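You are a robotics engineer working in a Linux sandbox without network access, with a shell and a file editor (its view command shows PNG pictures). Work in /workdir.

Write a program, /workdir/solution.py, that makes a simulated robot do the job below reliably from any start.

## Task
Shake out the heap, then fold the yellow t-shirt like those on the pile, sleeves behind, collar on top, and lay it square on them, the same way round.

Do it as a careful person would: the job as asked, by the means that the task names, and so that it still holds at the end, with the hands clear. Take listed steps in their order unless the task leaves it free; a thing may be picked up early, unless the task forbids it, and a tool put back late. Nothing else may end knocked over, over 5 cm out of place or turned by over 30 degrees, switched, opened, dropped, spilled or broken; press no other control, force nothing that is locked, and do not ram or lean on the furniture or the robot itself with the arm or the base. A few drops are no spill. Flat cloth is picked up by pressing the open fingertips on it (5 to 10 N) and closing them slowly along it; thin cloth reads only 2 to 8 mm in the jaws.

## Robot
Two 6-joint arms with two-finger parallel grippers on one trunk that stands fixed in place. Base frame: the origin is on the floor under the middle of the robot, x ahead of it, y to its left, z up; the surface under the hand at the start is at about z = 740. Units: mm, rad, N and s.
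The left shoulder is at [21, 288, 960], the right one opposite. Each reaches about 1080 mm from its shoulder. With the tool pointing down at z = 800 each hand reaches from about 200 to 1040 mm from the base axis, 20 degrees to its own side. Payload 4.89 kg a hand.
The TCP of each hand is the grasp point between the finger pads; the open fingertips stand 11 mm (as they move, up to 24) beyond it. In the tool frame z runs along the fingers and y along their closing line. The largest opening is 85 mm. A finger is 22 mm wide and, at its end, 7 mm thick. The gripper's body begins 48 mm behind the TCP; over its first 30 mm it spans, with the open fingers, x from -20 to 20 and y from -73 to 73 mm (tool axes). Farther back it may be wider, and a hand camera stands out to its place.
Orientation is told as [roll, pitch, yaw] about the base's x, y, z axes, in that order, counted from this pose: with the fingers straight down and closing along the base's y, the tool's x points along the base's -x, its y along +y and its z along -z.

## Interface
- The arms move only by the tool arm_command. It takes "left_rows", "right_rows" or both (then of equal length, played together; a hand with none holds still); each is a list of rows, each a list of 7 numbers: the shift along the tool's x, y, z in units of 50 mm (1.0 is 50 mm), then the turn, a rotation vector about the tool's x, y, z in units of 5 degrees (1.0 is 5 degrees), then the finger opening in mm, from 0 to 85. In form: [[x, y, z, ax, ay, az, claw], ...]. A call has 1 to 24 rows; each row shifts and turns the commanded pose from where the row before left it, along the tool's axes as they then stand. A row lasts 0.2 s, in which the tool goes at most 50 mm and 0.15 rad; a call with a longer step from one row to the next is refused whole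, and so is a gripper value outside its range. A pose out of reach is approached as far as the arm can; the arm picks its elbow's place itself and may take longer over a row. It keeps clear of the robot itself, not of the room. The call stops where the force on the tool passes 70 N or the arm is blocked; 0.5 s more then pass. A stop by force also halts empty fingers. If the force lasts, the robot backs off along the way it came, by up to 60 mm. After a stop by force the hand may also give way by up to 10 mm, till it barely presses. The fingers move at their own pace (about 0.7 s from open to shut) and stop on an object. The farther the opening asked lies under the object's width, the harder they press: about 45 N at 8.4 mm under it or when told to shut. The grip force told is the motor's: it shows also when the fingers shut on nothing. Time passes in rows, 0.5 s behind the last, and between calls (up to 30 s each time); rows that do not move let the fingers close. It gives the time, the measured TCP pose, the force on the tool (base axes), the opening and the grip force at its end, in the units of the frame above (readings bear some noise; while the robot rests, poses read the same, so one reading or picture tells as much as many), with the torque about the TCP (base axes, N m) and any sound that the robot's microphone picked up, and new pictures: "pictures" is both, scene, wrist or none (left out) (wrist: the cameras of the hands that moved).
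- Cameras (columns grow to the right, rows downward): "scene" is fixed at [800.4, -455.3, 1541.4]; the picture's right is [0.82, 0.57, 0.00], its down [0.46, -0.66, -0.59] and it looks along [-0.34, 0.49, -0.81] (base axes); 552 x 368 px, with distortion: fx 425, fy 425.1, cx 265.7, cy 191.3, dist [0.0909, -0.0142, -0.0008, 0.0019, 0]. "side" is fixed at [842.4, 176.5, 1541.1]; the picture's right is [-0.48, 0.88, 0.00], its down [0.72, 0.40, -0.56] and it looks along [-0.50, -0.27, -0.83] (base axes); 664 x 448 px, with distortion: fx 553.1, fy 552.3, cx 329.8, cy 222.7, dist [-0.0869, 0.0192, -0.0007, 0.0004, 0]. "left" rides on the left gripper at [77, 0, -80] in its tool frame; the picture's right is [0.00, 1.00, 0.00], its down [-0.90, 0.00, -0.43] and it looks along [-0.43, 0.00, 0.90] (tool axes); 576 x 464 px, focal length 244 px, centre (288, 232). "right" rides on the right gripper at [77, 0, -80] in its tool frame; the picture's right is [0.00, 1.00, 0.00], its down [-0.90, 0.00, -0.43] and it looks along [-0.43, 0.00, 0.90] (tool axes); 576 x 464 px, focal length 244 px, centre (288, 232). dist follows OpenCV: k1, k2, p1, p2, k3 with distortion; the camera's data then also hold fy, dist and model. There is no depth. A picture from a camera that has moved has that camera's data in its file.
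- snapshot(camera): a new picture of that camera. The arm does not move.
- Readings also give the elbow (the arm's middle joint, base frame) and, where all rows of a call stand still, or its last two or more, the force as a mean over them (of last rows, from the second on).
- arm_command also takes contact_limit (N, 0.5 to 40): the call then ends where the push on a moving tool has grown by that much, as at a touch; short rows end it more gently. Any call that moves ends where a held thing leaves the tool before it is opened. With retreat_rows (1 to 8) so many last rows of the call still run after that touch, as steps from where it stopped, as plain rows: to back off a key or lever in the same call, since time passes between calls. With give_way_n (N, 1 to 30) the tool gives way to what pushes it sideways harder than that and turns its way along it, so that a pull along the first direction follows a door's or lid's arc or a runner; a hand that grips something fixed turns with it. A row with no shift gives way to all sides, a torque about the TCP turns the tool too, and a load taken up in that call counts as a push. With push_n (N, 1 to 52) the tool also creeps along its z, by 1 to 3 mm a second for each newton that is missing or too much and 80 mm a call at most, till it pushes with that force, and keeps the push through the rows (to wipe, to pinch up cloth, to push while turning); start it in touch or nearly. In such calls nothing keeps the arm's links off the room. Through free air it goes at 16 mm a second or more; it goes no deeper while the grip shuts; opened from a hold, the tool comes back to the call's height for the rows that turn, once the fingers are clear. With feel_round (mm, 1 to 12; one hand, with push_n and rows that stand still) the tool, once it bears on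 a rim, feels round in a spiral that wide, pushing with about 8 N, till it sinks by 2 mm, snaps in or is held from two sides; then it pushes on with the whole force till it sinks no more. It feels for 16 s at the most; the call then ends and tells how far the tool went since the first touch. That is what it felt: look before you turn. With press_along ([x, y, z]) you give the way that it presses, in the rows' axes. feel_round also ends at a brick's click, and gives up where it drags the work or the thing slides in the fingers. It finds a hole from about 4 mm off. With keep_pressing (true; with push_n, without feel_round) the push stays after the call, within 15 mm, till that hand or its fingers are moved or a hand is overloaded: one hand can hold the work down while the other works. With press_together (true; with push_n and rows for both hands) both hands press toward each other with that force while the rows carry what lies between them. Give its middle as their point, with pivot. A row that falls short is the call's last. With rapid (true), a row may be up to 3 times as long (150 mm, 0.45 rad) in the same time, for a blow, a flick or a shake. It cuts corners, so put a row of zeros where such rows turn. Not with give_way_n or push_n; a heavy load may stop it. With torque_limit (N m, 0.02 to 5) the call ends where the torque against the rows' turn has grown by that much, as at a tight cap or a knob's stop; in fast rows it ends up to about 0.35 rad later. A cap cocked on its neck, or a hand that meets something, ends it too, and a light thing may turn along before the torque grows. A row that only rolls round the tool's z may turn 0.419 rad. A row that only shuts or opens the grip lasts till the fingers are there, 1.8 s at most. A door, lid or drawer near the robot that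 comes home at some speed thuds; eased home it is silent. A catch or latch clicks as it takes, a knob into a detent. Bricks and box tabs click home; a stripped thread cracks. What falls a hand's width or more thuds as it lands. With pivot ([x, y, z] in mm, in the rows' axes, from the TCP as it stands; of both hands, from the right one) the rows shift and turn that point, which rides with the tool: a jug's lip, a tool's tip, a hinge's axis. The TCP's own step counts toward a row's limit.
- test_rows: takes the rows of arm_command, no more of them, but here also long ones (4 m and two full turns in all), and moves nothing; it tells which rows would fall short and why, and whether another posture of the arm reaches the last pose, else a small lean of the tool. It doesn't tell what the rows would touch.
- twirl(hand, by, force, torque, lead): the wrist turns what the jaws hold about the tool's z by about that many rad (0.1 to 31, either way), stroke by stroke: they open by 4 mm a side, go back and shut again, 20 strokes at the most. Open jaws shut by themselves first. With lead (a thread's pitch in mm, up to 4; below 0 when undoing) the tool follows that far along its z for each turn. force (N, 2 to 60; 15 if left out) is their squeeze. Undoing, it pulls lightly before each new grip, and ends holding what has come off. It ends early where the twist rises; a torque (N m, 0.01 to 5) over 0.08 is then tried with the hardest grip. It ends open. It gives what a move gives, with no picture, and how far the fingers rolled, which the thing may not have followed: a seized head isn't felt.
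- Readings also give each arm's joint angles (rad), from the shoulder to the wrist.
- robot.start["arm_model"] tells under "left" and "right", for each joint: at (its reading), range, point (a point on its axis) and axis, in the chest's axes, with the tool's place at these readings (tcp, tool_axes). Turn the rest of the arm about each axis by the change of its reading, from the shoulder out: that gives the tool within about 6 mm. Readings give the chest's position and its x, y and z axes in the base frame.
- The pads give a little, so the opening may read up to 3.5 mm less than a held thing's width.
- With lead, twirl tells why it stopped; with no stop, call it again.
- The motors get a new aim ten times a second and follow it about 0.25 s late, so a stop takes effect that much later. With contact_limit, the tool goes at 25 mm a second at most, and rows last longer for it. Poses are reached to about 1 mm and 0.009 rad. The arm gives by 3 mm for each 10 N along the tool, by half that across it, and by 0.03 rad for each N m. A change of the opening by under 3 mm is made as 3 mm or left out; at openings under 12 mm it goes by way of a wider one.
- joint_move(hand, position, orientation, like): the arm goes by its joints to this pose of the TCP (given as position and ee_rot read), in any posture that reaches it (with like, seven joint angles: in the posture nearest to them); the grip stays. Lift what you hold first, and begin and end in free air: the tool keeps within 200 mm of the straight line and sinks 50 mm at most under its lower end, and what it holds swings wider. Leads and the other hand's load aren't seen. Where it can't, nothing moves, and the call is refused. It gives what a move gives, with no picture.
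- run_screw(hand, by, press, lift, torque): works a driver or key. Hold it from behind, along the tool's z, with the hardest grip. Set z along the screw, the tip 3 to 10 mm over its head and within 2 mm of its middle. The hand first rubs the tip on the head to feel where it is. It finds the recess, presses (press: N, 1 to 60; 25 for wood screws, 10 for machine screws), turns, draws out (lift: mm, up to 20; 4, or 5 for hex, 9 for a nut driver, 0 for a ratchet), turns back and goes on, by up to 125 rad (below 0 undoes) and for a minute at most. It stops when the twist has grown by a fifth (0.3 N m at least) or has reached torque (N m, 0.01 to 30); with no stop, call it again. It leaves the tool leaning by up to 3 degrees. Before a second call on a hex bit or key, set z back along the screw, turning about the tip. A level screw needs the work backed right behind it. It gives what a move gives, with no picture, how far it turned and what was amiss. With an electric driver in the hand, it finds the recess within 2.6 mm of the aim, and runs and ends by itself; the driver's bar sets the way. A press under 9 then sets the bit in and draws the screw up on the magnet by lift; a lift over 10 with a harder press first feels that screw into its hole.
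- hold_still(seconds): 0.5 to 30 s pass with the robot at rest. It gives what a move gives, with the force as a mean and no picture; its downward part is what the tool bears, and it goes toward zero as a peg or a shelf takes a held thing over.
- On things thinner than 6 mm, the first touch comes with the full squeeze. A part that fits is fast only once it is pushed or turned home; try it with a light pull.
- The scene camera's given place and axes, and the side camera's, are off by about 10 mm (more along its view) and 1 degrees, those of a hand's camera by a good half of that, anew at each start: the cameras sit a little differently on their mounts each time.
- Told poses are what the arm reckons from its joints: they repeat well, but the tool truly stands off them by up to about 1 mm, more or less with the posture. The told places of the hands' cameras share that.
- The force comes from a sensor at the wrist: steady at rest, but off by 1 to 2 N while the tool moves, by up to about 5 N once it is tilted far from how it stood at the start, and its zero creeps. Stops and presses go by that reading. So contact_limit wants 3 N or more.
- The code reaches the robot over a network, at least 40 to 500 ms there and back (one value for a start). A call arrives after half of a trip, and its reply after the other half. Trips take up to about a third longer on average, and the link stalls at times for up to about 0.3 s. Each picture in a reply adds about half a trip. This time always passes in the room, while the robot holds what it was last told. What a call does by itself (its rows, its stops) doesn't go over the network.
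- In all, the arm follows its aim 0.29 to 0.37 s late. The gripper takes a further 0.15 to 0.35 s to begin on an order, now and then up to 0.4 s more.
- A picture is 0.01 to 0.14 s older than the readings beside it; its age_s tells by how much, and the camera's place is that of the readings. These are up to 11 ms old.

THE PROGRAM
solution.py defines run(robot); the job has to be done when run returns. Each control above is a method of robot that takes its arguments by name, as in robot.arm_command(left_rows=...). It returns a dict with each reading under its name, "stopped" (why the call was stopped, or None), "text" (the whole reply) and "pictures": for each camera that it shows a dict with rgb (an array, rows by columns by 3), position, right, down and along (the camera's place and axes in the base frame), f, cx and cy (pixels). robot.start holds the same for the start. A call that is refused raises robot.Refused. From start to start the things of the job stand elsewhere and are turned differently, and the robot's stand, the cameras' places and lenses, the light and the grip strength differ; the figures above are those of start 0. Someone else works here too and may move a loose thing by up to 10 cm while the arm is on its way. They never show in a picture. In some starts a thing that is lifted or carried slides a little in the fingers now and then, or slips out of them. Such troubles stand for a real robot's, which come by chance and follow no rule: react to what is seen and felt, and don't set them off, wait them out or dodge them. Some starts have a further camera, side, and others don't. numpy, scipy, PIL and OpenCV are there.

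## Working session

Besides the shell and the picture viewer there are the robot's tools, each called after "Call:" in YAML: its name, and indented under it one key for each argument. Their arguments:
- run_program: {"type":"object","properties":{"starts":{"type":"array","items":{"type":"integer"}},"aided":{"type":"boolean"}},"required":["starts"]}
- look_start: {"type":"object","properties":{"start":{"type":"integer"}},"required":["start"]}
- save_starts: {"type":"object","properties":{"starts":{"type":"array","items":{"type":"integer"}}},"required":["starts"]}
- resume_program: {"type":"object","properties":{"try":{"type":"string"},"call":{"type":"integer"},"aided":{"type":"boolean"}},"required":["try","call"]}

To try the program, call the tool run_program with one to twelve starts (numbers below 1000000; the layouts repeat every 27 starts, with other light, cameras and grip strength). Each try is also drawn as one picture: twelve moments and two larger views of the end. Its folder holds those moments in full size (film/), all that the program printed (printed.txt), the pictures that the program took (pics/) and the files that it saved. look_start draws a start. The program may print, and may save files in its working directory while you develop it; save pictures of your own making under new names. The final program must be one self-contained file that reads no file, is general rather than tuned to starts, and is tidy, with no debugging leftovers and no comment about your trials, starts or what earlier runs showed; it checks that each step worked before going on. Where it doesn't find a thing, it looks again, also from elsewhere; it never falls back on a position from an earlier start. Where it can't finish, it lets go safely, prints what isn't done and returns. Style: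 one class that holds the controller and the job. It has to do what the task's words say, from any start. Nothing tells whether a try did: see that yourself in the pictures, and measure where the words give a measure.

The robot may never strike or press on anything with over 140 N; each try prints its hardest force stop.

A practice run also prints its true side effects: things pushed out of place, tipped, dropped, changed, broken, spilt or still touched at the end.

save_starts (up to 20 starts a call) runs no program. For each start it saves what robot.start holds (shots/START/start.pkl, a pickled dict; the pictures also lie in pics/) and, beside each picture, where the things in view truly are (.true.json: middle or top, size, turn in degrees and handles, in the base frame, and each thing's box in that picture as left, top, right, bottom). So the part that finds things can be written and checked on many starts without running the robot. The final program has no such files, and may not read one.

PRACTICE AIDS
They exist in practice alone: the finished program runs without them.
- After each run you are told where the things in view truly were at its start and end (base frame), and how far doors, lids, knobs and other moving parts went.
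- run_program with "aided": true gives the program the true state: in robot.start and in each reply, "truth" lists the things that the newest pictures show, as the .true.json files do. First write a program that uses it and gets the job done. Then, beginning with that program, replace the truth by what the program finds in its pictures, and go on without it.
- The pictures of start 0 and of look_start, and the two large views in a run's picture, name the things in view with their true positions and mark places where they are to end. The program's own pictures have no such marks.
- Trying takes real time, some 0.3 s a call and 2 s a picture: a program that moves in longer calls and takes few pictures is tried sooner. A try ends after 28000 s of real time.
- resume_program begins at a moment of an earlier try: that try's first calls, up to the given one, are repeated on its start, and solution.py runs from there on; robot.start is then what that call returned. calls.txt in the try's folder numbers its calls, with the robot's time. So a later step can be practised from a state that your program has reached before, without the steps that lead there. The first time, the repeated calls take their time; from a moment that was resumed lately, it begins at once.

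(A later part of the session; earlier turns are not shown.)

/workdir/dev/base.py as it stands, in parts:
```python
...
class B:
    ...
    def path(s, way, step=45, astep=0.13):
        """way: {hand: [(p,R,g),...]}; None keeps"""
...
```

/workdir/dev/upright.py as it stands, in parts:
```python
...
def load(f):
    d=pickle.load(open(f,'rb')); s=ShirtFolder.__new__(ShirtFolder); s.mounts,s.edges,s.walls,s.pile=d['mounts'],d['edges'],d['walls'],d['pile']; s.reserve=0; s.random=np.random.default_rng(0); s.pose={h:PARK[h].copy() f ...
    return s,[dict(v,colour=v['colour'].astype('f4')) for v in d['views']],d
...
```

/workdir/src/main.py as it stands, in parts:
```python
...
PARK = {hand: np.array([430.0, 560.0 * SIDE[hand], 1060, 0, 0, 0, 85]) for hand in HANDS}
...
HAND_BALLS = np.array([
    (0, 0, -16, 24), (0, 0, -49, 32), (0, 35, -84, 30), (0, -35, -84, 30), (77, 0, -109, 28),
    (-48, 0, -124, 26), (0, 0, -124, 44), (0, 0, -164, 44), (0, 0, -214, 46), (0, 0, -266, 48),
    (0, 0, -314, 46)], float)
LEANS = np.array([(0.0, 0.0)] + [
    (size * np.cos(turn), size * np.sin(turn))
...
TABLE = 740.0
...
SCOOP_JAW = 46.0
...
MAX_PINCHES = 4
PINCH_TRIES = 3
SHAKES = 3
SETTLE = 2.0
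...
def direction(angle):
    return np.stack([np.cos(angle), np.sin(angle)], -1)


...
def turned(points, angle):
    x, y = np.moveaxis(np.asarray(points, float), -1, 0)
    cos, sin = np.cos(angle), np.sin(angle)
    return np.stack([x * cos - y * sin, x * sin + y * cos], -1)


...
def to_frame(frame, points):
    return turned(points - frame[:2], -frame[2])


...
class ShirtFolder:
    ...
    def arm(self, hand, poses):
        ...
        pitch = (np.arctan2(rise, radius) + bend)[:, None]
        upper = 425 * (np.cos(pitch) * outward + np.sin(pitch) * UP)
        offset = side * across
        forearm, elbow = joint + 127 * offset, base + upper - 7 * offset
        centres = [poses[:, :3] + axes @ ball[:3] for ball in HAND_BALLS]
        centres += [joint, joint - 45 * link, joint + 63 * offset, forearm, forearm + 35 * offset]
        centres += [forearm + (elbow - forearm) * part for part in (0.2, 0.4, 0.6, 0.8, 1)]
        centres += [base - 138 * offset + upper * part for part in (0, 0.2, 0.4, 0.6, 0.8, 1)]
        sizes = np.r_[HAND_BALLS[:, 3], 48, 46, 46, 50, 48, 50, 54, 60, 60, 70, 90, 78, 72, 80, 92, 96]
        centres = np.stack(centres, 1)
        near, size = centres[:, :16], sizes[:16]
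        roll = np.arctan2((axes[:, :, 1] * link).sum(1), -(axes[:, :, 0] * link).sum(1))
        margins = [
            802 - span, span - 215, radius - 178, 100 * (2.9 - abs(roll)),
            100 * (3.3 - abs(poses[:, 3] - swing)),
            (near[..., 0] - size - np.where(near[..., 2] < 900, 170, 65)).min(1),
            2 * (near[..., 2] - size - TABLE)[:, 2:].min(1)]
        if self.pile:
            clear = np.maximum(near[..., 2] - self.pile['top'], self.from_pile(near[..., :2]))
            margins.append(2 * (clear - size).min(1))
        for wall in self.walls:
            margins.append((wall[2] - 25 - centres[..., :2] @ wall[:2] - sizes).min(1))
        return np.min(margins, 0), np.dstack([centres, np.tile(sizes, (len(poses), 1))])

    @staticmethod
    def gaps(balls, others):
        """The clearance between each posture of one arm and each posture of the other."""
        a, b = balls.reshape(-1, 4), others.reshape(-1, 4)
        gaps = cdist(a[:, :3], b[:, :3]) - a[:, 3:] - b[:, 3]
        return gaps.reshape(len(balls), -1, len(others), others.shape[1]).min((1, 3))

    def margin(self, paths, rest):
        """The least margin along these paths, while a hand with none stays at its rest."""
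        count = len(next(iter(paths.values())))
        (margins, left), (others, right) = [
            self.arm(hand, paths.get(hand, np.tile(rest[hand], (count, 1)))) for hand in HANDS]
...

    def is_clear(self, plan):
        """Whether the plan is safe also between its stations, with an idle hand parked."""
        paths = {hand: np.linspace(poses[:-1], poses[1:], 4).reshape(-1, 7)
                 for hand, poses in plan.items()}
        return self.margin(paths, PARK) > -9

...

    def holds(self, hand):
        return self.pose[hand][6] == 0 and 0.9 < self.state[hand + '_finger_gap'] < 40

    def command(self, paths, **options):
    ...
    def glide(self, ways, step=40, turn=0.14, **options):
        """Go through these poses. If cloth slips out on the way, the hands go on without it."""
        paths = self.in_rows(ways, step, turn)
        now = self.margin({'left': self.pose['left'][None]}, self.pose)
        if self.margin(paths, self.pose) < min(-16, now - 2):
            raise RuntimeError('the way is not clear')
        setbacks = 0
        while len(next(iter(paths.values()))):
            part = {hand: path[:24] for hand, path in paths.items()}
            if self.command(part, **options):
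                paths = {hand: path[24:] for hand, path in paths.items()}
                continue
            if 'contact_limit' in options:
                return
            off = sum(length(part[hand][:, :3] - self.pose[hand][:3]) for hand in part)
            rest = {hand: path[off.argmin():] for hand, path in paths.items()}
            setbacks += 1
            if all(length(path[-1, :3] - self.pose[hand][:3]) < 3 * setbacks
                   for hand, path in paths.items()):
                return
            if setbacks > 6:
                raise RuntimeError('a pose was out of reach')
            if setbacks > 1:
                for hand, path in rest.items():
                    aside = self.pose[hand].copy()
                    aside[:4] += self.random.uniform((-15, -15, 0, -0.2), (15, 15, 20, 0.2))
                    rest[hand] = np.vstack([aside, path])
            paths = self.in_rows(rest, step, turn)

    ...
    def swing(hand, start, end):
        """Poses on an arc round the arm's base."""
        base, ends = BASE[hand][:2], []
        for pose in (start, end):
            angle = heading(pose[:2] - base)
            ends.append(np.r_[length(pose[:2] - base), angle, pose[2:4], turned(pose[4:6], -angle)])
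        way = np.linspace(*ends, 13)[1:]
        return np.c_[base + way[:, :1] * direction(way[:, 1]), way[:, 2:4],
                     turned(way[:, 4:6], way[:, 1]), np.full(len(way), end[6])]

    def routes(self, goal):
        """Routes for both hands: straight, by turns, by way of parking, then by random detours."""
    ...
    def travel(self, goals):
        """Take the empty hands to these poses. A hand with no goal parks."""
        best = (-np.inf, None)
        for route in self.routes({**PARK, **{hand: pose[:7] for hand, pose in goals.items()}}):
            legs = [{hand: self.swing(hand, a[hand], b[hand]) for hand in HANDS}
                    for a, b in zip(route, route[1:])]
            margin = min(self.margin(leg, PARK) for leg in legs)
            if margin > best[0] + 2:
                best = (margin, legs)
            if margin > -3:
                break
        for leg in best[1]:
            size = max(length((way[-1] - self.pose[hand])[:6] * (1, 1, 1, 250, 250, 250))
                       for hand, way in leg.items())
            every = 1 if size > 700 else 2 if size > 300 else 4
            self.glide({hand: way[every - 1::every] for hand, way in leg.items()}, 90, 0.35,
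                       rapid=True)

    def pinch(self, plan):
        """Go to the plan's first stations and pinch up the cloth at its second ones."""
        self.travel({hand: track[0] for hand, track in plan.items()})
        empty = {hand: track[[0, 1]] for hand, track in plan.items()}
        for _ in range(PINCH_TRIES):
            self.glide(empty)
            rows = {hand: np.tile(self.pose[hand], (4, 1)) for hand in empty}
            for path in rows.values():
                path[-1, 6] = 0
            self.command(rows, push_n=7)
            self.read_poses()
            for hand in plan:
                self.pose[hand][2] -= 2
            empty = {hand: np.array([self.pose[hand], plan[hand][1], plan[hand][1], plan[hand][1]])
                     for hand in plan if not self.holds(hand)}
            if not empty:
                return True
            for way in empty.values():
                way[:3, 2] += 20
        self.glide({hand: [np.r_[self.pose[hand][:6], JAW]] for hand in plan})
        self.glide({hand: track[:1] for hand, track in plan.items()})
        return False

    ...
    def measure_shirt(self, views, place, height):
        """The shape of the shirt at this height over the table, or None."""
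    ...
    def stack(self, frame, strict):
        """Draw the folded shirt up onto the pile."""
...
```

```bash
cd /workdir; cat dev/wrap.py; echo ------; cat dev/v16.py; echo ------; cat dev/v14.py; echo -----; cat dev/mock.py; echo ----; cat dev/mockall.sh
```

```text
# ---- development wrapper
import os, re, time, pickle, traceback
np.set_printoptions(precision=1, suppress=True, linewidth=200)
class Logged:
    def __init__(s, robot):
        s.r = robot; s.start = robot.start; s.Refused = robot.Refused; s.f = open('log.txt', 'w'); s.n = 0; s.t0 = time.time(); s.last = s.blue = s.blue0 = None
    def say(s, *a): print(*a, file=s.f, flush=True)
    def __getattr__(s, name):
        def call(**k):
            t = time.time(); r = getattr(s.r, name)(**k); s.n += 1
            hs = [h for h in HANDS if h + '_rows' in k]
            if hs:
                s.say(f"#{s.n} t={r['time_s']:.0f} real={time.time()-t:.0f} n={len(k[hs[0]+'_rows'])}", *[f"{h[0]} {np.array(r[h+'_position']).round().astype(int).tolist()} g={r[h+'_finger_gap']} F={length(np.array(r[h+'_wrist_force'])):.0f}" for h in hs], *[x for x in k if 'rows' not in x], (r['stopped'] or '')[:110], *[l[:200] for l in r['text'].split('\n') if 'out of reach' in l])
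            for t in r.get('truth', []) or []:
                if 'yellow' in t['name']: s.last = t
                elif 'blue' in t['name']: s.blue = t; s.blue0 = s.blue0 or t
            return r
        return call
    def truth(s):
        t = s.last
        if t: s.say('   T', np.array(t['own_corners'] + [t['neck']]).astype(int).tolist(), 'box', np.array(t['corners'])[:, :2].astype(int).tolist(), t['top_z'], t['lies_open'])
def startno(): return int(re.search(r'start(\d+)', os.getcwd()).group(1))
def traced(name):
    def f(s, *a, **k):
        s.robot.say(f'> {name} (after call {s.robot.n})'); r = getattr(ShirtFolder, name)(s, *a, **k)
        if name == 'plan_lay': s.robot.say('<', a[1:], r and (r['frame'] * (1, 1, 57.3), round(r['cost'], 1)))
        elif name in ('find_hem', 'lies_flat', 'sleeves_lie_flat', 'pinch', 'set_down'): s.robot.say('<', name, r)
        return r
    return f
class Dev(ShirtFolder):
    k = 0
    def keep(s, im, tag):
        s.k += 1; im = np.nan_to_num(im).clip(0, 255).astype('u1')[::-1, :, ::-1].copy(); cv2.putText(im, f'{startno()} c{s.robot.n} {tag}', (4, 16), 0, 0.55, (0, 0, 255), 2); cv2.imwrite(f'v{s.k:02d}.jpg', im)
    def look_at(s, place):
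        views = super().look_at(place); s.robot.truth()
        z = TABLE + 4 if s.pile is None or s.from_pile(place) > 0 else s.pile['top'] + 10
        g = grid_around(place, 300, 1.25); L = s.from_above(views, g, z)
        w = np.array([1 / (length(g - s.mounted(v, s.mounts[v['hand']])[0][:2]) + 30) ** 6 for v in views])[..., None] * ~np.isnan(L)
        s.keep(np.nansum(L * w, 0) / w.sum(0), '')
        pickle.dump(dict(place=place, views=[dict(v, colour=v['colour'].astype('f2'), grey=None, clear=None) for v in views], mounts=s.mounts, edges=s.edges, walls=s.walls, pile=s.pile and {k: x for k, x in s.pile.items() if k != 'views'}, truth=s.robot.last), open(f'v{s.k:02d}.pkl', 'wb'))
        return views
    def find_pile(s, *a):
        r = super().find_pile(*a); s.robot.say('pile', r and (s.pile_middle(), np.degrees(s.pile['frame'][2]).round(1), s.pile['size'], s.pile['top']), 'edges', s.edges[:, 2]); return r
    def snap(s, at, cam='scene', r=260, tag=''):
        cams = [c for c in ('side', 'scene') if c in s.robot.start['pictures']]; cam = cams[0]
        p = s.robot.snapshot(camera=cam)['pictures'][cam]; s.k += 1
        v = np.array(at) - p['position']; z = v @ p['along']
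        c = np.array([v @ p['right'] / z * p['f'] + p['cx'], v @ p['down'] / z * p['f'] + p['cy']]); k = 240 / (r * p['f'] / z)
        im = cv2.warpAffine(p['rgb'][..., ::-1], np.array([[k, 0, 240 - k * c[0]], [0, k, 240 - k * c[1]]]), (480, 480), flags=cv2.INTER_CUBIC)
        cv2.putText(im, f'{startno()} c{s.robot.n} {tag}', (4, 16), 0, 0.55, (0, 0, 255), 2); cv2.imwrite(f's{s.k:02d}.jpg', im)
    def slanted(s, grip, st):
        r = super().slanted(grip, st)
        if len(st) > 20: s.tried.append((r[1], grip, st))
        return r
    def plan_stacking(s, *a):
        s.tried = []; r = super().plan_stacking(*a); txt = ''
        for p, g, st in s.tried:
            if r[1] and p is list(r[1].values())[0]:
                c = to_world(st[3:19, :3], (111, 0)); d = turned(np.diff(c, axis=0), -st[4:19, 2]); push = np.maximum(0, d @ DIAGONALS[g[1]] / 291).sum()
                txt = f' {g} lean {length(p[:, 4:6]).min():.1f} far {length(d).sum():.0f} push {push:.0f} spin {np.degrees(np.diff(st[3:19, 2]).sum()):.0f}'
        s.robot.say('SUM stacking', round(r[0], 1), txt); return r
    def find_packet(s, frame):
        sh, f, size = super().find_packet(frame); t = s.robot.last
        s.robot.say('SUM packet', size, t and to_frame(f, np.array(t['corners'])[:, :2]).round().astype(int).tolist(), t and t['top_z'], s.shows_front(sh, f)); return sh, f, size
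    def look_on_pile(s):
        s.seen = super().look_on_pile(); return s.seen
    def lies_square_on_pile(s):
        r = super().lies_square_on_pile(); t, b = s.robot.last, s.robot.blue
        s.robot.say('SUM seen', r, s.seen and (np.percentile(to_frame(s.pile['frame'], s.seen['cells']), (0.3, 99.7), axis=0).T.ravel(), s.pile['size'], s.shows_front(s.seen, s.pile['frame'])))
        if t and b:
            f = np.r_[b['centre'][:2], np.radians(b.get('yaw_deg', b.get('yaw', 0)) + 90)]; f[2] += np.pi * (abs(wrap(f[2] - s.pile['frame'][2])) > 2); f[:2] = to_world(f, (-114.5, 0))
            s.robot.say('SUM end box', to_frame(f, np.array(t['corners'])[:, :2]).round().astype(int).tolist(), 'neck', to_frame(f, np.array(t['neck'][:2])).round(), 'top', t['top_z'], 'open', t['lies_open'], 'blue moved', length(np.array(b['centre']) - s.robot.blue0['centre']).round())
        return r
    def fit(s, shape, edges, frame):
        f, m = super().fit(shape, edges, frame); s.robot.say('   fit', len(edges[0]), f * (1, 1, 57.3), m.mean().round(1), m.max().round(1)); return f, m
for _n in ('plan_lay', 'find_hem', 'lies_flat', 'sleeves_lie_flat', 'pinch', 'set_down', 'shake_and_lay', 'spread_sleeves', 'fold', 'fold_sides', 'fold_top', 'slide', 'let_go', 'clear_pile', 'attempt'):
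    if hasattr(ShirtFolder, _n): setattr(Dev, _n, traced(_n))
def variant(cls): return cls
def run(robot):
    warnings.simplefilter('ignore'); r = Logged(robot)
    try: variant(Dev)(r).run()
    except Exception: r.say(traceback.format_exc()); print(traceback.format_exc()[-600:])
    r.say('END real', round(time.time() - r.t0))
------
def variant(cls):
    global MAX_LAYS, MAX_ATTEMPTS
    MAX_LAYS = 7; MAX_ATTEMPTS = 2
    class V(cls):
        def attempt(s, number):
            s.robot.say('SUM attempt', number)
            if s.pile is None: s.look_around()
            else: s.clear_pile()
            strip = s.fold_sides(*s.shake_out(number == 0))
            s.stack(s.fold_top(*strip), False)
            s.lies_square_on_pile(); s.travel({})
            if number == 0: raise RuntimeError('forced')
    return V
------
def variant(cls):
    global MAX_LAYS, MAX_ATTEMPTS
    MAX_LAYS = 6; MAX_ATTEMPTS = 1
    class V(cls):
        def plan_stacking(s, *a):
            r = super().plan_stacking(*a); s.carry = r[1]; return r
        carry = None
        def glide(s, ways, *a, **k):
            if s.carry and len(ways) == 1 and len(list(ways.values())[0]) > 15:
                (h, p), = ways.items(); s.carry = None
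                for part in (p[:8], p[8:15], p[15:]):
                    super().glide({h: part}, *a, **k); s.wrist(h); s.snap(part[-1, :3], r=230)
            else: super().glide(ways, *a, **k)
        def wrist(s, h):
            s.k += 1; cv2.imwrite(f'w{s.k:02d}.jpg', s.robot.snapshot(camera=h)['pictures'][h]['rgb'][..., ::-1])
    return V
-----
import sys,glob,pickle,time,warnings,traceback; sys.path[:0]=['/workdir/dev','/workdir/src']
warnings.simplefilter('ignore')
from main import *
np.set_printoptions(precision=1,suppress=True,linewidth=200)
class Robot:
    class Refused(Exception): pass
    def __init__(s,n):
        s.start=pickle.load(open(f'/workdir/shots/{n}/start.pkl','rb')); s.t=0; s.n=0
        s.p={h:np.array(s.start[h+'_position']) for h in HANDS}; s.R={h:Rotation.from_euler('xyz',s.start[h+'_ee_rot']).as_matrix()@POINTING_DOWN for h in HANDS}; s.g={h:85 for h in HANDS}
    def reply(s,stopped=None):
        r=dict(stopped=stopped,text='',time_s=s.t,pictures=s.start['pictures'])
        for h in HANDS:
            r[h+'_position']=s.p[h].tolist(); r[h+'_ee_rot']=Rotation.from_matrix(s.R[h]@POINTING_DOWN).as_euler('xyz').tolist(); r[h+'_finger_gap']=max(s.g[h],3); r[h+'_wrist_force']=[0,0,0]
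        return r
    def arm_command(s,**k):
        s.n+=1; m=3 if k.get('rapid') else 1; hs=[h for h in HANDS if h+'_rows' in k]; n=len(k[hs[0]+'_rows']); assert 1<=n<=24 and all(len(k[h+'_rows'])==n for h in hs)
        for i in range(n):
            for h in hs:
                r=np.array(k[h+'_rows'][i]); v=np.radians(r[3:6]*5)
                if length(r[:3])>m or length(v)>0.15*m or not 0<=r[6]<=85: raise s.Refused(f'row {r}')
                s.p[h]=s.p[h]+s.R[h]@r[:3]*50; s.R[h]=s.R[h]@Rotation.from_rotvec(v).as_matrix(); s.g[h]=r[6]
            s.t+=.2
            if 'contact_limit' in k and length(s.p['left']-s.p['right'])>400: return s.reply('changed by as much as was asked')
        s.t+=.7; return s.reply()
    def snapshot(s,camera): return s.reply()
    def hold_still(s,seconds): s.t+=seconds; return s.reply()
def sym(P): P=np.array(P,float); return np.r_[P,P[::-1]*(1,-1)]
FLAT=sym([(0,154),(250,158),(255,180),(330,208),(385,145),(425,52),(436,48)])
class M(ShirtFolder):
    def setup(s,L,up): s.L=L; s.up=up; t=L['tips']; s.f=np.r_[t.mean(0),heading(t[0]-t[1])]; s.poly=np.array([(120,0),(60,60),(-60,60),(-120,0),(-60,-60),(60,-60)],float); s.pr=False; s.log=[]; s.low=99; s.folds=0; s.hist=[]
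    def survey(s,views): s.edges=s.L['edges']; s.walls=s.L['walls']; s.shirt_place=s.L['heap']; P=s.L['pile']; return to_world(P['frame'],(110,0))
    def measure_pile(s,v,p,h): return dict(s.L['pile'],top=778,size=np.array([222.,185.]))
    def let_go(s): traceback.print_exc(limit=-4)
    def shows_front(s,*a): return True
    def lies_square_on_pile(s): return True
    def clear_pile(s): raise SystemError
    def look_at(s,p): super().look_at(p); assert len(s.log)<16
    def picture(s,h): return None
    def draw(s,path):
        im=np.full((700,700,3),255,'u1'); P=lambda p: np.round(np.c_[350-np.array(p,float).reshape(-1,2)[:,1]/3,600-np.array(p,float).reshape(-1,2)[:,0]/3]).astype('i4')
        E=s.edges; cs=[np.linalg.solve(E[[k,k-1],:2],E[[k,k-1],2]) for k in range(4)]; cv2.polylines(im,[P(cs)],True,(0,0,0))
        for h in HANDS:
            for r in (5,300,900): cv2.circle(im,tuple(P(BASE[h][:2])[0].tolist()),r//3,(200,200,200))
        z=s.pile['size']; cv2.fillPoly(im,[P(to_world(s.pile['frame'],np.array([(0,1),(2,1),(2.3,0),(2,-1),(0,-1)])*z/2))],(255,150,100))
        for i,q in enumerate(s.hist): cv2.polylines(im,[P(q)],True,[(0,0,255),(0,150,0),(255,0,0),(0,150,200),(200,0,200)][i%5],1+(i==len(s.hist)-1))
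        if getattr(s,'way',None) is not None: cv2.polylines(im,[P(s.way)],False,(0,0,0),2)
        cv2.putText(im,path,(5,20),0,0.6,(0,0,0),1); cv2.imwrite('/workdir/tmp/'+path+'.png',im)
    def command(s,paths,**k):
        s.low=min(s.low,s.margin(paths,s.pose)); return super().command(paths,**k)
    def measure_shirt(s,v,place,h):
        s.hist.append(to_world(s.f,s.poly)); grid=grid_around(place,440,CELL); m=np.zeros(grid.shape[:2],'u1'); cv2.fillPoly(m,[((to_world(s.f,s.poly)-grid[0,0])/CELL).round().astype('i4')],1); m=m>0
        d=ndimage.distance_transform_edt(m)-ndimage.distance_transform_edt(~m)
        return dict(shading=np.zeros(m.sum()),cells=grid[m],printed=(length(to_frame(s.f,grid[m])-(235,0))<150)&s.pr,origin=grid[0,0],depth=ndimage.gaussian_filter(d,1)*CELL)
    def plan_lay(s,*a):
        t=time.process_time(); r=super().plan_lay(*a); s.log.append(f"{len(a[0])}{'H' if a[2] else 'c'}{'F' if a[3] else ''} {time.process_time()-t:.0f}s "+(f"{r['cost']:.0f} ({r['frame'][0]:.0f},{r['frame'][1]:.0f},{np.degrees(r['frame'][2]):.0f})" if r else 'NONE')); s.flip=a[1]; s.grips=a[0]; return r
    def shake_and_lay(s,lay,stretch):
        r=super().shake_and_lay(lay,stretch); tr=list(lay['plan'].values())
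        if len(tr)==1: s.f=lay['frame']; s.poly=np.array([(0,0),(100,60),(250,50),(330,0),(250,-50),(100,-60)],float); return r
        first_left=to_frame(lay['frame'],tr[0][-3,:2])[1]>0
        if stretch:
            isA=length(s.grips[0,:2]-s.L['tips'][0])<length(s.grips[0,:2]-s.L['tips'][1])
            s.pr=bool(first_left==isA)==s.up if len(s.poly)==6 else s.pr==bool(first_left)
            s.f=np.r_[to_world(lay['frame'],(265,0)),lay['frame'][2]+np.pi]; s.poly=sym([(0,154),(220,158),(250,200),(285,215)])
        else: s.f=lay['frame']; s.poly=FLAT; s.pr=s.pr==bool(first_left)
        s.f=s.f+s.random.normal(size=3)*(8,8,0.04)
        return r
    def plan_slide(s,*a):
        t=time.process_time(); r=super().plan_slide(*a); s.goal=r[1]
        if r[2] and len(a)==2: s.log.append(f"slide {time.process_time()-t:.0f}s {r[0]:.0f} ({r[1][0]:.0f},{r[1][1]:.0f},{np.degrees(r[1][2]):.0f})")
        return r
    def slide(s,plan): super().slide(plan); s.f=s.goal
    def slanted(s,grip,st):
        r=super().slanted(grip,st)
        if len(st)>20: s.tried.append((r[1],grip,st))
        return r
    def plan_stacking(s,*a):
        s.tried=[]; t=time.process_time(); r=super().plan_stacking(*a); s.way=r[1] and list(r[1].values())[0][:,:2]; txt=''
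        for p,g,st in s.tried:
            if r[1] and p is list(r[1].values())[0]:
                c=to_world(st[3:19,:3],(111,0)); d=turned(np.diff(c,axis=0),-st[4:19,2]); push=np.maximum(0,d@DIAGONALS[g[1]]/291).sum()
                txt=f' {g} lean {length(p[:,4:6]).min():.1f} far {length(d).sum():.0f} push {push:.0f} spin {np.degrees(abs(np.diff(st[3:19,2])).sum()):.0f}'
        s.log.append(f"stack {time.process_time()-t:.0f}s {r[0]:.0f}"+txt); return r
    def fold(s,plan):
        s.log.append(f'f{plan and len(plan)}'); r=super().fold(plan)
        for tr in plan.values():
            p=to_frame(s.f,tr[0,:2]); sd=np.sign(p[1])
            if abs(p[1])<95: s.poly=np.array([(-40,50),(-25,92),(188,92),(188,-92),(-25,-92),(-40,-50)],float)
            else:
                m=(s.poly[:,1]*sd>92)&((s.poly[:,0]>200)==(p[0]>200)); s.poly=s.poly.copy(); s.poly[m,1]=92*sd
        return r
if __name__=='__main__':
    LS=pickle.load(open('/workdir/dev/layouts.pkl','rb'))
    for n in [int(a) for a in sys.argv[1:]] or LS:
        for up in (True,False):
            r=Robot(n); s=M(r); s.setup(LS[n],up); t=time.time()
            try: s.run()
            except Exception: traceback.print_exc()
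            s.draw(f'm{n:02d}{"FT"[up]}'); print(n,up,f'sim {r.t:.0f} low {s.low:.0f}',' | '.join(s.log),flush=True)
----
#!/bin/bash
cd /workdir; a=(); b=(); i=0; for n in "$@"; do if ((i++%2)); then a+=($n); else b+=($n); fi; done
OMP_NUM_THREADS=1 python3 dev/mock.py "${a[@]}" > tmp/ma.txt 2>&1 & OMP_NUM_THREADS=1 python3 dev/mock.py "${b[@]}" > tmp/mb.txt 2>&1; wait; cat tmp/ma.txt tmp/mb.txt
```

```bash
cd /workdir; cat tmp/d17.py; echo -----; cat tmp/d18.py; echo ----; cat dev/upright.py; ls dev tmp | head -120
```

```text
import sys,re; sys.path.insert(0,'/workdir/dev')
from upright import *
data=pickle.load(open('tmp/pairs.pkl','rb')); rng=np.random.default_rng(0)
def kind(pair,T):
    k=[]
    for p in pair:
        d=length(T-p)-(0,0,35,35); k.append(d.argmin() if d.min()<55 else None)
    if None in k: return 'one' if k!=[None,None] else 'none'
    k=tuple(sorted(k)); return {(0,1):'HH',(2,3):'CC',(1,2):'side',(0,3):'side',(0,2):'diag',(1,3):'diag'}.get(k,'same')
def feats(D):
    sh=D['shape']; C=ShirtFolder.corners(sh); pairs=np.array(list(itertools.combinations(C,2))); spans=length(pairs[:,0]-pairs[:,1]); pairs=pairs[spans>130]; spans=spans[spans>130]
    mid=sh['cells'].mean(0)
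    pr=np.array([sh['printed'][cdist(p,sh['cells']).min(0)<35].mean() for p in pairs])
    old=(cdist(pairs.reshape(-1,2),D['held']).min(1)<70).reshape(-1,2).sum(1)
    w=(pairs[:,1]-pairs[:,0])/spans[:,None]; off=abs(np.cross(w,mid-pairs[:,0]))
    return dict(far=length(pairs-mid).sum(1),span=spans,pr=pr,old=old,off=off,kind=np.array([kind(p,D['truth']) for p in pairs]))
F=[feats(D) for D in data]
import collections
print('available',collections.Counter(k for f in F for k in set(f['kind'])))
def ev(name,fn):
    c=collections.Counter()
    for f in F:
        for _ in range(30): c[f['kind'][fn(f).argmax()]]+=1/30/len(F)
    print(name.ljust(30),{str(k):round(c[k],2) for k in ('HH','CC','side','diag','same','one','none')})
U=lambda f,n:rng.uniform(0,n,len(f['span']))
ev('old',lambda f:f['far']+f['span']+U(f,80)-3*np.maximum(0,f['span']-360)-250*f['pr'])
for o in (60,130):
  for k in (0,1):
    for both in (0,1):
      ev(f'new {o} off {k} both {both}',lambda f:f['far']+f['span']+U(f,60)-2*np.maximum(0,f['span']-rng.choice((320,470)))-400*f['pr']+k*np.minimum(f['off'],120)-o*(f['old'] if not both else 2*(f['old']==2)))
print('---')
for D,f in zip(data,F):
    sh=D['shape']; C=ShirtFolder.corners(sh); idx=np.array(list(itertools.combinations(range(len(C)),2))); pairs=C[idx]; keep=length(pairs[:,0]-pairs[:,1])>130; idx=idx[keep]
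    H=D['held']; line=np.linspace(H[0],H[-1],20); low=cdist(C,line).min(1); f['low']=low[idx].sum(1); f['lowmax']=low[idx].max(1)
    share=np.array([(length(sh['cells']-c)<50).sum()*4/(np.pi*2500) for c in C]); f['blunt']=share[idx].sum(1)
    pd=cdist(C,sh['cells'][sh['printed']][::5]).min(1) if sh['printed'].sum()>50 else np.full(len(C),200); f['pd']=np.minimum(pd,70)[idx].sum(1)
val=dict(HH=1,CC=1,side=.75,diag=.45,same=0,one=.25,none=0)
for f in F: f['val']=np.array([val[k] for k in f['kind']])
def score(w,f,lim):
    return f['far']+w[0]*f['span']-w[1]*np.maximum(0,f['span']-lim)-w[2]*f['pr']+w[3]*np.minimum(f['off'],120)-w[4]*f['old']+w[5]*f['low']-w[6]*f['blunt']+w[7]*f['pd']
def value(w):
    t=0
    for f in F:
        for lim in (320,470):
            m=score(w,f,lim); p=np.exp((m-m.max())/20); t+=(p*f['val']).sum()/p.sum()
    return t/2/len(F)
res=[]
for _ in range(4000):
    w=rng.uniform(0,1,8)*(1,2,600,2,150,1,1200,2)*(rng.uniform(size=8)>0.35); res.append((value(w),w))
res.sort(key=lambda r:-r[0]); np.set_printoptions(precision=2,suppress=True)
for v,w in res[:12]: print(round(v,3),w)
print(np.mean([w for v,w in res[:60]],0))
print(value(np.array([1,2,400,0,60,0,0,0])),value(np.array([1,3,250,0,0,0,0,0])))
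-----
import sys,re; sys.path.insert(0,'/workdir/dev')
from upright import *
np.set_printoptions(precision=0,suppress=True,linewidth=200)
ims=[]; ends=[]
for d in sorted(glob.glob('runs/04[1-4]_*')):
    log=open(d+'/log.txt').read().split('\n'); fs=sorted(glob.glob(d+'/v*.pkl'))
    first=[i for i,x in enumerate(fs) if pickle.load(open(x,'rb'))['truth']][0]
    for k,l in enumerate(log):
        if l.startswith('SUM seen'):
            n=sum(x.startswith('   T') for x in log[:k]); ends.append((fs[first+n-2],fs[first+n-1],log[k+1]))
pickle.dump(ends,open('tmp/ends.pkl','wb'))
for fb,fa,tr in ends:
    s,va,D=load(fa); vb=load(fb)[1]; P=s.pile; size=P['size']
    A,U=np.meshgrid(np.arange(260,-30,-2.),np.arange(130,-130,-2.),indexing='ij'); g=to_world(P['frame'],np.stack([A,U],-1))
    tint=lambda v:(lambda L:L/L.sum(-1,keepdims=True))(s.from_above(v,g,P['top']-3))
    a,b=tint(va),np.nanmean(tint(vb),0); diff=np.nanmin(abs(a-b).sum(-1),0)
    sh=s.measure_shirt(va,D['place'],P['top']-TABLE+28)
    im=upright(fa,P['frame'],a=(-30,260),u=130,z=805,cell=2.); m=np.dstack([(diff<0.05)*255,(diff<0.08)*255,(s.depth(sh,g.reshape(-1,2)).reshape(A.shape)>0)*120]).astype('u1')
    m[:,[int((130-size[1]/2)/2),int((130+size[1]/2)/2)]]=(0,0,255); m[[int(130),int((260-size[0])/2)]]=(0,0,255)
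    ims.append(np.vstack([im,m]))
ims=[cv2.resize(i,None,fx=1.25,fy=1.25) for i in ims]
while len(ims)%12: ims.append(0*ims[0])
cv2.imwrite('tmp/v.jpg',np.vstack([np.hstack(ims[i:i+12]) for i in range(0,len(ims),12)]))
----
import sys,glob,pickle,warnings; sys.path[:0]=['/workdir/dev','/workdir/src']; warnings.simplefilter('ignore')
from main import *
def load(f):
    d=pickle.load(open(f,'rb')); s=ShirtFolder.__new__(ShirtFolder); s.mounts,s.edges,s.walls,s.pile=d['mounts'],d['edges'],d['walls'],d['pile']; s.reserve=0; s.random=np.random.default_rng(0); s.pose={h:PARK[h].copy() for h in HANDS}
    return s,[dict(v,colour=v['colour'].astype('f4')) for v in d['views']],d
def upright(f,frame,a=(-30,470),u=260,z=745,cell=1.25):
    s,views,d=load(f); A,U=np.meshgrid(np.arange(a[1],a[0],-cell),np.arange(u,-u,-cell),indexing='ij'); g=to_world(frame,np.stack([A,U],-1)); L=s.from_above(views,g,z)
    w=np.array([1/(length(g-s.mounted(v,s.mounts[v['hand']])[0][:2])+30)**6 for v in views])[...,None]*~np.isnan(L)
    im=np.nan_to_num(np.nansum(L*w,0)/w.sum(0)).clip(0,255).astype('u1')[...,::-1].copy()
    for x in (94.5,-94.5): im[::4,int((u-x)/cell)]=(255,0,0)
    cv2.putText(im,f[5:8]+f[14:17]+f[-8:-4],(4,16),0,0.55,(0,0,255),2); return im
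def frames(d):
    "shirt frame after each look, from the log"
    out={};k=0
    import re
    for l in open(d+'/log.txt'):
        if l.startswith('   T') : pass
    return out
dev:
angles.py
base.py
cal.py
e1.py
e2.py
e3.py
e4.py
e5.py
e6.py
ends.py
exp.py
exp2.py
fitarm.py
fitarm2.py
fitarm3.py
fitarm4.py
fitarm5.py
grips.py
kin.py
last.sh
layouts.pkl
mock.py
mockall.sh
mont.py
off.py
p1.py
p2.py
p3.py
rows.sh
strips.py
t_vis.py
upright.py
v10.py
v11.py
v12.py
v13.py
v14.py
v15.py
v16.py
view.py
wrap.py
x1.py
x2.py
x3.py
x4.py
x5.py
x6.py
x7.py

tmp:
325.jpg
327.jpg
328.jpg
330.jpg
332.jpg
335.jpg
337.jpg
346.jpg
a.py
a.txt
b.txt
d1.py
d10.py
d11.py
d12.py
d13.py
d14.py
d15.py
d16.py
d17.py
d18.py
d2.py
d3.py
d4.py
d5.py
d6.py
d7.py
d8.py
d9.py
dbg.py
e1.py
e1_18.npy
e1_2.npy
e1_21.npy
e1_9.npy
ends.pkl
flat.pkl
g.py
m0.jpg
m00F.png
m00T.png
m01F.png
m01T.png
m02F.png
m02T.png
m03F.png
m03T.png
m04F.png
m04T.png
m05F.png
m05T.png
m06F.png
m06T.png
m07F.png
m07T.png
m08F.png
m08T.png
m09F.png
m09T.png
m1.jpg
m1.txt
m10F.png
m10T.png
m11F.png
m11T.png
m12F.png
m12T.png
m13F.png
m13T.png
```

```bash
cd /workdir; cat > tmp/d19.py <<'E'
import sys,re; sys.path.insert(0,'/workdir/dev')
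from upright import *
np.set_printoptions(precision=0,suppress=True,linewidth=220)
ends=pickle.load(open('tmp/ends.pkl','rb'))
for fb,fa,tr in ends:
    s,va,D=load(fa); P=s.pile; size=P['size']
    sh=s.measure_shirt(va,D['place'],P['top']-TABLE+28)
    if sh is None: print(fa,'none'); continue
    h=size[1]/2; c=to_frame(P['frame'],sh['cells'])
    # edge offsets (positive = beyond pile)
    def ext(axis,sign,at):
        m=abs(c[:,1-axis]-at)<8
        return (sign*c[m,axis]).max() if m.any() else -99
    L=[ext(1,1,a)-h for a in (30,80,130,180)]; R=[ext(1,-1,a)-h for a in (30,80,130,180)]
    B=[ext(0,-1,u) for u in (-65,0,65)]; T=[ext(0,1,u)-size[0] for u in (-60,-30,0,30,60)]
    low,high=np.percentile(c,(0.3,99.7),axis=0)
    rect=cv2.minAreaRect(c.astype('f4')); ang=(rect[2]+45)%90-45
    m=re.search(r'box (\[\[.*\]\]).*top (\S+)',tr); box=np.array(eval(m.group(1)))
    e=box[1]-box[0]; ta=(np.degrees(np.arctan2(e[1],e[0]))+45)%90-45
    ref=np.array([(0,94.5),(0,-94.5),(229,94.5),(229,-94.5)]); err=abs(box[:,None]-ref).max(2).min(0).max()
    print(fa[5:8],fa[14:17],'L',np.array(L),'R',np.array(R),'B',np.array(B),'T',np.array(T),'ang %.0f'%ang,'| true ang %.0f err %.0f top %s'%(ta,err,m.group(2)), box.min(0),box.max(0))
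E
python3 tmp/d19.py
```

```text
041 432 L [ 5. 16. 22. 24.] R [ -6. -11. -20. -20.] B [ 6. 10. 16.] T [-16.  13.  17.   8.   1.] ang 5 | true ang 9 err 54 top 814.0 [-22 -78] [240 132]
041 437 L [-6.  2. 14. 19.] R [ -2.   0.  -5. -14.] B [-6. -6.  5.] T [-10.   3. -10. -14. -10.] ang 7 | true ang 5 err 60 top 826.0 [ -7 -97] [239 121]
041 441 L [-3.  3. 12. 19.] R [-11.   5.   2.  -2.] B [-29. -26.  -7.] T [34. 31. 15. -2. -5.] ang 9 | true ang 9 err 39 top 816.0 [   8 -109] [256 114]
041 444 L [11. 22. 23. 21.] R [  5.   3.  -4. -11.] B [-10. -11.  -5.] T [ 3. 13. 10. 12.  2.] ang 2 | true ang -0 err 24 top 823.0 [  5 -85] [230 108]
041 445 L [-17.   5.  19.  30.] R [ -3.  -9. -11. -14.] B [ 6. -9.  1.] T [-2.  6. -0. -5. -3.] ang 5 | true ang 3 err 34 top 827.0 [ -4 -90] [227 129]
041 452 L [ 0. 13. 20. 23.] R [  3.  -5. -10. -25.] B [ 6. 11. 14.] T [ -2.  -0.  -9. -14. -13.] ang 7 | true ang 8 err 31 top 815.0 [-17 -95] [225 124]
041 459 L [ 7. 18. 25. 25.] R [ -2.  -4. -11. -16.] B [ 7. -3.  1.] T [ 1. 13. 10.  8.  8.] ang 6 | true ang 5 err 28 top 818.0 [ -4 -85] [225 113]
041 464 L [-1.  7. 12. 17.] R [  3.  -4.  -9. -12.] B [ 5.  3. 11.] T [-14.  -8. -18. -16.  -8.] ang 5 | true ang 5 err 31 top 817.0 [-15 -98] [215 120]
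042 486 L [ 2. -5. -0. -2.] R [ 3.  4.  3. -0.] B [  4. -10. -15.] T [ 6.  3.  5. 12.  1.] ang -1 | true ang -5 err 22 top 817.0 [  -7 -103] [225  95]
042 487 L [5. 3. 6. 2.] R [-14.  -8.  -8. -20.] B [ -8.  -9. -14.] T [11. 20. 12.  5.  9.] ang -0 | true ang 5 err 24 top 818.0 [ 17 -88] [245  98]
042 488 L [ 4.  7. 12.  5.] R [-0. -1. -3. -3.] B [ -3. -11. -14.] T [-0. -1. -6. -2.  1.] ang 1 | true ang -1 err 16 top 824.0 [   5 -102] [221  88]
042 490 L [ 4.  1.  3. -3.] R [-4.  3. -1. 16.] B [-11.  -7. -10.] T [ 2. -4. -9. -9.  1.] ang -0 | true ang -4 err 36 top 823.0 [  20 -109] [226  99]
042 491 L [-0. -4.  8. 11.] R [-26.   6.  -9. -22.] B [-29. -19. -17.] T [  3.  18.   4.  -6. -11.] ang 13 | true ang 13 err 64 top 827.0 [  22 -102] [266 116]
042 494 L [-3.  3. 10.  3.] R [-2. -3. -3.  0.] B [-1. -2. -6.] T [-2. -6. -6. -1.  2.] ang -1 | true ang 1 err 9 top 817.0 [  1 -93] [225  99]
042 495 L [ 0. 15. 33. 45.] R [-24.   8. -11. -25.] B [-30. -24.  -5.] T [ 2. 38. 32. 16. -4.] ang 18 | true ang 19 err 72 top 817.0 [   2 -107] [262 141]
042 499 L [ 3. 12. 27. 27.] R [-18.   1.  -8. -19.] B [-21. -19.  -8.] T [-1. 10. 17.  1. -6.] ang 15 | true ang 12 err 64 top 823.0 [ 11 -87] [242 132]
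042 504 L [-12.  -6.   2.  -4.] R [-6.  2.  2. -0.] B [ -8. -22. -26.] T [14.  2. -6. -4.  6.] ang 0 | true ang -2 err 23 top 823.0 [ 16 -97] [228  99]
042 505 L [ 4. 10.  5. -3.] R [-2.  7.  9.  4.] B [  6. -12. -17.] T [-19. -15. -11.   3.   9.] ang -6 | true ang -4 err 24 top 820.0 [ 10 -99] [237  94]
042 510 L [ 1.  6. 12. 10.] R [-5. -1. -0. -2.] B [-10.  -9. -12.] T [ 3. 10. 11. 15.  3.] ang 1 | true ang 2 err 16 top 828.0 [ 12 -88] [217  97]
043 514 L [ -6.  -2.  -8. -19.] R [24. 17. 13.  6.] B [-8. -6. -8.] T [8. 3. 4. 9. 2.] ang 2 | true ang 7 err 32 top 820.0 [  14 -119] [236  90]
043 518 L [ -1. -10. -15. -17.] R [15. 12.  8.  6.] B [-3. -9. -5.] T [ 3. -9. -8.  4. -2.] ang -1 | true ang -3 err 30 top 814.0 [   2 -109] [226  92]
043 521 L [  4.  -2.  -8. -15.] R [16. 22. 22. 26.] B [11.  3.  1.] T [-12.  -6.   8.   2.  -1.] ang -7 | true ang -3 err 32 top 813.0 [ -10 -127] [217  97]
043 522 L [ -2.  -4.  -5. -14.] R [ -6.  45.  11. -15.] B [-19.   4.  -6.] T [-35. -33. -33. -22. -24.] ang -8 | true ang 19 err 145 top 836.0 [   8 -153] [188  72]
043 525 L [14. 24. 19.  4.] R [2. 4. 8. 7.] B [ -1. -12. -17.] T [-7. -8. -2.  5. -1.] ang -6 | true ang -8 err 30 top 825.0 [   3 -100] [210 112]
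043 526 L [ -4.  -4.  -4. -11.] R [11.  9. 10. 11.] B [-16. -20. -19.] T [ 4. -2. -2. -3.  8.] ang -0 | true ang -3 err 22 top 819.0 [  11 -102] [233  88]
044 540 L [-1.  4. 17. 22.] R [-15.  -5. -17. -20.] B [ 5. -1. -2.] T [-3. 15. 12.  9.  7.] ang 10 | true ang 5 err 38 top 822.0 [ -6 -79] [228 127]
044 545 L [3. 1. 8. 9.] R [ 8.  6.  4. -5.] B [-6. -7. -5.] T [-4.  1. -4. -5.  1.] ang 2 | true ang 1 err 12 top 822.0 [   8 -101] [223 102]
044 545 L [ -8. -11.  -3. -11.] R [-6. -3. -5. -2.] B [-2. -4. -5.] T [ 1. -2. -3. -3. -1.] ang -1 | true ang -2 err 16 top 816.0 [  6 -96] [225 108]
044 549 L [-15.  -1.   6.  11.] R [1. 4. 6. 3.] B [-16. -21. -22.] T [19. -1. -2.  4.  4.] ang 6 | true ang 1 err 18 top 820.0 [  12 -101] [221  94]
044 553 L [19. 23.  9. 21.] R [-13.   3.   4.   2.] B [-19.   6.  13.] T [-3. -5. -3.  1.  0.] ang -1 | true ang 8 err 26 top 822.0 [  3 -89] [230 111]
044 553 L [2. 0. 5. 3.] R [6. 8. 6. 5.] B [-7. -6.  1.] T [ 3. 11. -0. -3.  5.] ang 2 | true ang 2 err 11 top 819.0 [   3 -100] [226  90]
044 554 L [-3. -4. -1. -3.] R [1. 2. 4. 0.] B [  1.  -5. -11.] T [-1. -9. -5.  4.  4.] ang -2 | true ang -1 err 22 top 815.0 [ 11 -91] [233  99]
044 557 L [10. 11. 16.  1.] R [ 4.  0. -3. -7.] B [ 0. -2. -2.] T [ 2. -1. -8. -8. 14.] ang 2 | true ang 2 err 13 top 821.0 [  7 -96] [224 107]
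044 558 L [-7.  1. -1. -3.] R [ 3.  5.  3. -1.] B [ -8. -20. -24.] T [ 2.  0. -6. -6.  4.] ang -2 | true ang -1 err 19 top 818.0 [  16 -103] [230  95]
044 561 L [-25. -21. -13.  -6.] R [12.  6.  6. -1.] B [-24. -23. -22.] T [ 18.  -5. -12.  -7.  -5.] ang 7 | true ang -5 err 48 top 825.0 [  32 -106] [244 101]
044 561 L [-14.  -0.  13.  24.] R [-2. -2. -4. -9.] B [ -5. -12. -11.] T [ 9.  7. -2. -6. -2.] ang 3 | true ang -1 err 29 top 828.0 [  5 -97] [220 117]
044 566 L [-3.  0.  8. 11.] R [-11.  -7. -23. -20.] B [-8. -3.  0.] T [-18.  11.   2.  -2.  -2.] ang 6 | true ang 11 err 48 top 820.0 [ -7 -88] [237 121]
```

```bash
cd /workdir; cp src/main.py src/main_044.py; cat > tmp/ed1.py <<'E'
import re
p='/workdir/src/main.py'; s=open(p).read()
def rep(a,b,n=1):
    global s
    assert s.count(a)==n,(s.count(a),a)
    s=s.replace(a,b)
# 1 hand balls, travel
rep("""        sizes = np.r_[HAND_BALLS[:, 3], 48, 46, 46, 50, 48, 50, 54, 60, 60, 70, 90, 78, 72, 80, 92, 96]
        centres = np.stack(centres, 1)
        near, size = centres[:, :16], sizes[:16]
""","""        centres = np.stack(centres, 1)
        sizes = np.tile(np.r_[HAND_BALLS[:, 3], ARM_BALLS], (len(poses), 1))
        sizes[:, :2] += 0.6 * np.maximum(0, poses[:, 6:7] - SCOOP_JAW)
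        near, size = centres[:, :16], sizes[:, :16]
""")
rep("np.dstack([centres, np.tile(sizes, (len(poses), 1))])","np.dstack([centres, sizes])")
rep("LEANS = np.array(","ARM_BALLS = (48, 46, 46, 50, 48, 50, 54, 60, 60, 70, 90, 78, 72, 80, 92, 96)\nLEANS = np.array(")
rep("poses[:-1], poses[1:], 4)","poses[:-1], poses[1:], 7)")
rep("""    @staticmethod
    def swing(hand, start, end):
        \"\"\"Poses on an arc round the arm's base.\"\"\"
""","""    def swing(self, hand, start, end):
        \"\"\"Poses on an arc round the arm's base. A hand that holds cloth stays shut.\"\"\"
""")
rep("""        return np.c_[base + way[:, :1] * direction(way[:, 1]), way[:, 2:4],
                     turned(way[:, 4:6], way[:, 1]), np.full(len(way), end[6])]
""","""        opening = 0 if self.holds(hand) else end[6]
        return np.c_[base + way[:, :1] * direction(way[:, 1]), way[:, 2:4],
                     turned(way[:, 4:6], way[:, 1]), np.full(len(way), opening)]
""")
rep("""        \"\"\"Take the empty hands to these poses. A hand with no goal parks.\"\"\"
        best = (-np.inf, None)
        for route in self.routes({**PARK, **{hand: pose[:7] for hand, pose in goals.items()}}):
""","""        \"\"\"Take the hands to these poses through free air. A hand with no goal parks.\"\"\"
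        goal = {**PARK, **{hand: pose[:7] for hand, pose in goals.items()}}
        enough = min(15, self.margin_at(self.pose), self.margin_at(goal)) - 3
        best = (-np.inf, None)
        for route in self.routes(goal):
""")
rep("            if margin > -3:\n","            if margin > enough:\n")
rep("""    def is_clear(self, plan):""","""    def margin_at(self, poses):
        return self.margin({hand: pose[None] for hand, pose in poses.items()}, poses)

    def is_clear(self, plan):""")
rep("""        now = self.margin({'left': self.pose['left'][None]}, self.pose)
        if self.margin(paths, self.pose) < min(-16, now - 2):""","""        if self.margin(paths, self.pose) < min(-16, self.margin_at(self.pose) - 2):""")
# pinch
rep("""    def holds(self, hand):
        return self.pose[hand][6] == 0 and 0.9 < self.state[hand + '_finger_gap'] < 40
""","""    def holds(self, hand, least=THIN_HOLD):
        return self.pose[hand][6] == 0 and least < self.state[hand + '_finger_gap'] < 40
""")
rep("        for _ in range(PINCH_TRIES):\n","        for least in (FIRM_HOLD, FIRM_HOLD, THIN_HOLD):\n")
rep("np.tile(self.pose[hand], (4, 1)) for hand in empty","np.tile(self.pose[hand], (6, 1)) for hand in empty")
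rep("""            empty = {hand: np.array([self.pose[hand], plan[hand][1], plan[hand][1], plan[hand][1]])
                     for hand in plan if not self.holds(hand)}""","""            empty = {hand: np.vstack([self.pose[hand], plan[hand][[1, 1, 1]]])
                     for hand in plan if not self.holds(hand, least)}""")
rep("PINCH_TRIES = 3\n","THIN_HOLD, FIRM_HOLD = 0.9, 1.25\n")
open(p,'w').write(s)
E
python3 tmp/ed1.py; grep -h "push_n" runs/04[3-4]*/log.txt | grep -o "g=[0-9.]*" | cut -c3- | sort -n | awk '{b=int($1*4)/4; c[b]++} END{for(k in c) print k,c[k]}' | sort -n | head -30
```

```text
0 53
1 1
1.25 1
1.5 22
1.75 17
2 40
2.25 44
2.5 34
2.75 31
3 59
3.25 2
3.5 49
3.75 18
4 24
4.25 18
4.5 5
4.75 15
5 4
5.25 4
5.5 4
6 4
6.25 2
6.5 4
6.75 3
7.5 1
7.75 1
8.25 1
11.5 2
11.75 1
12 6
```

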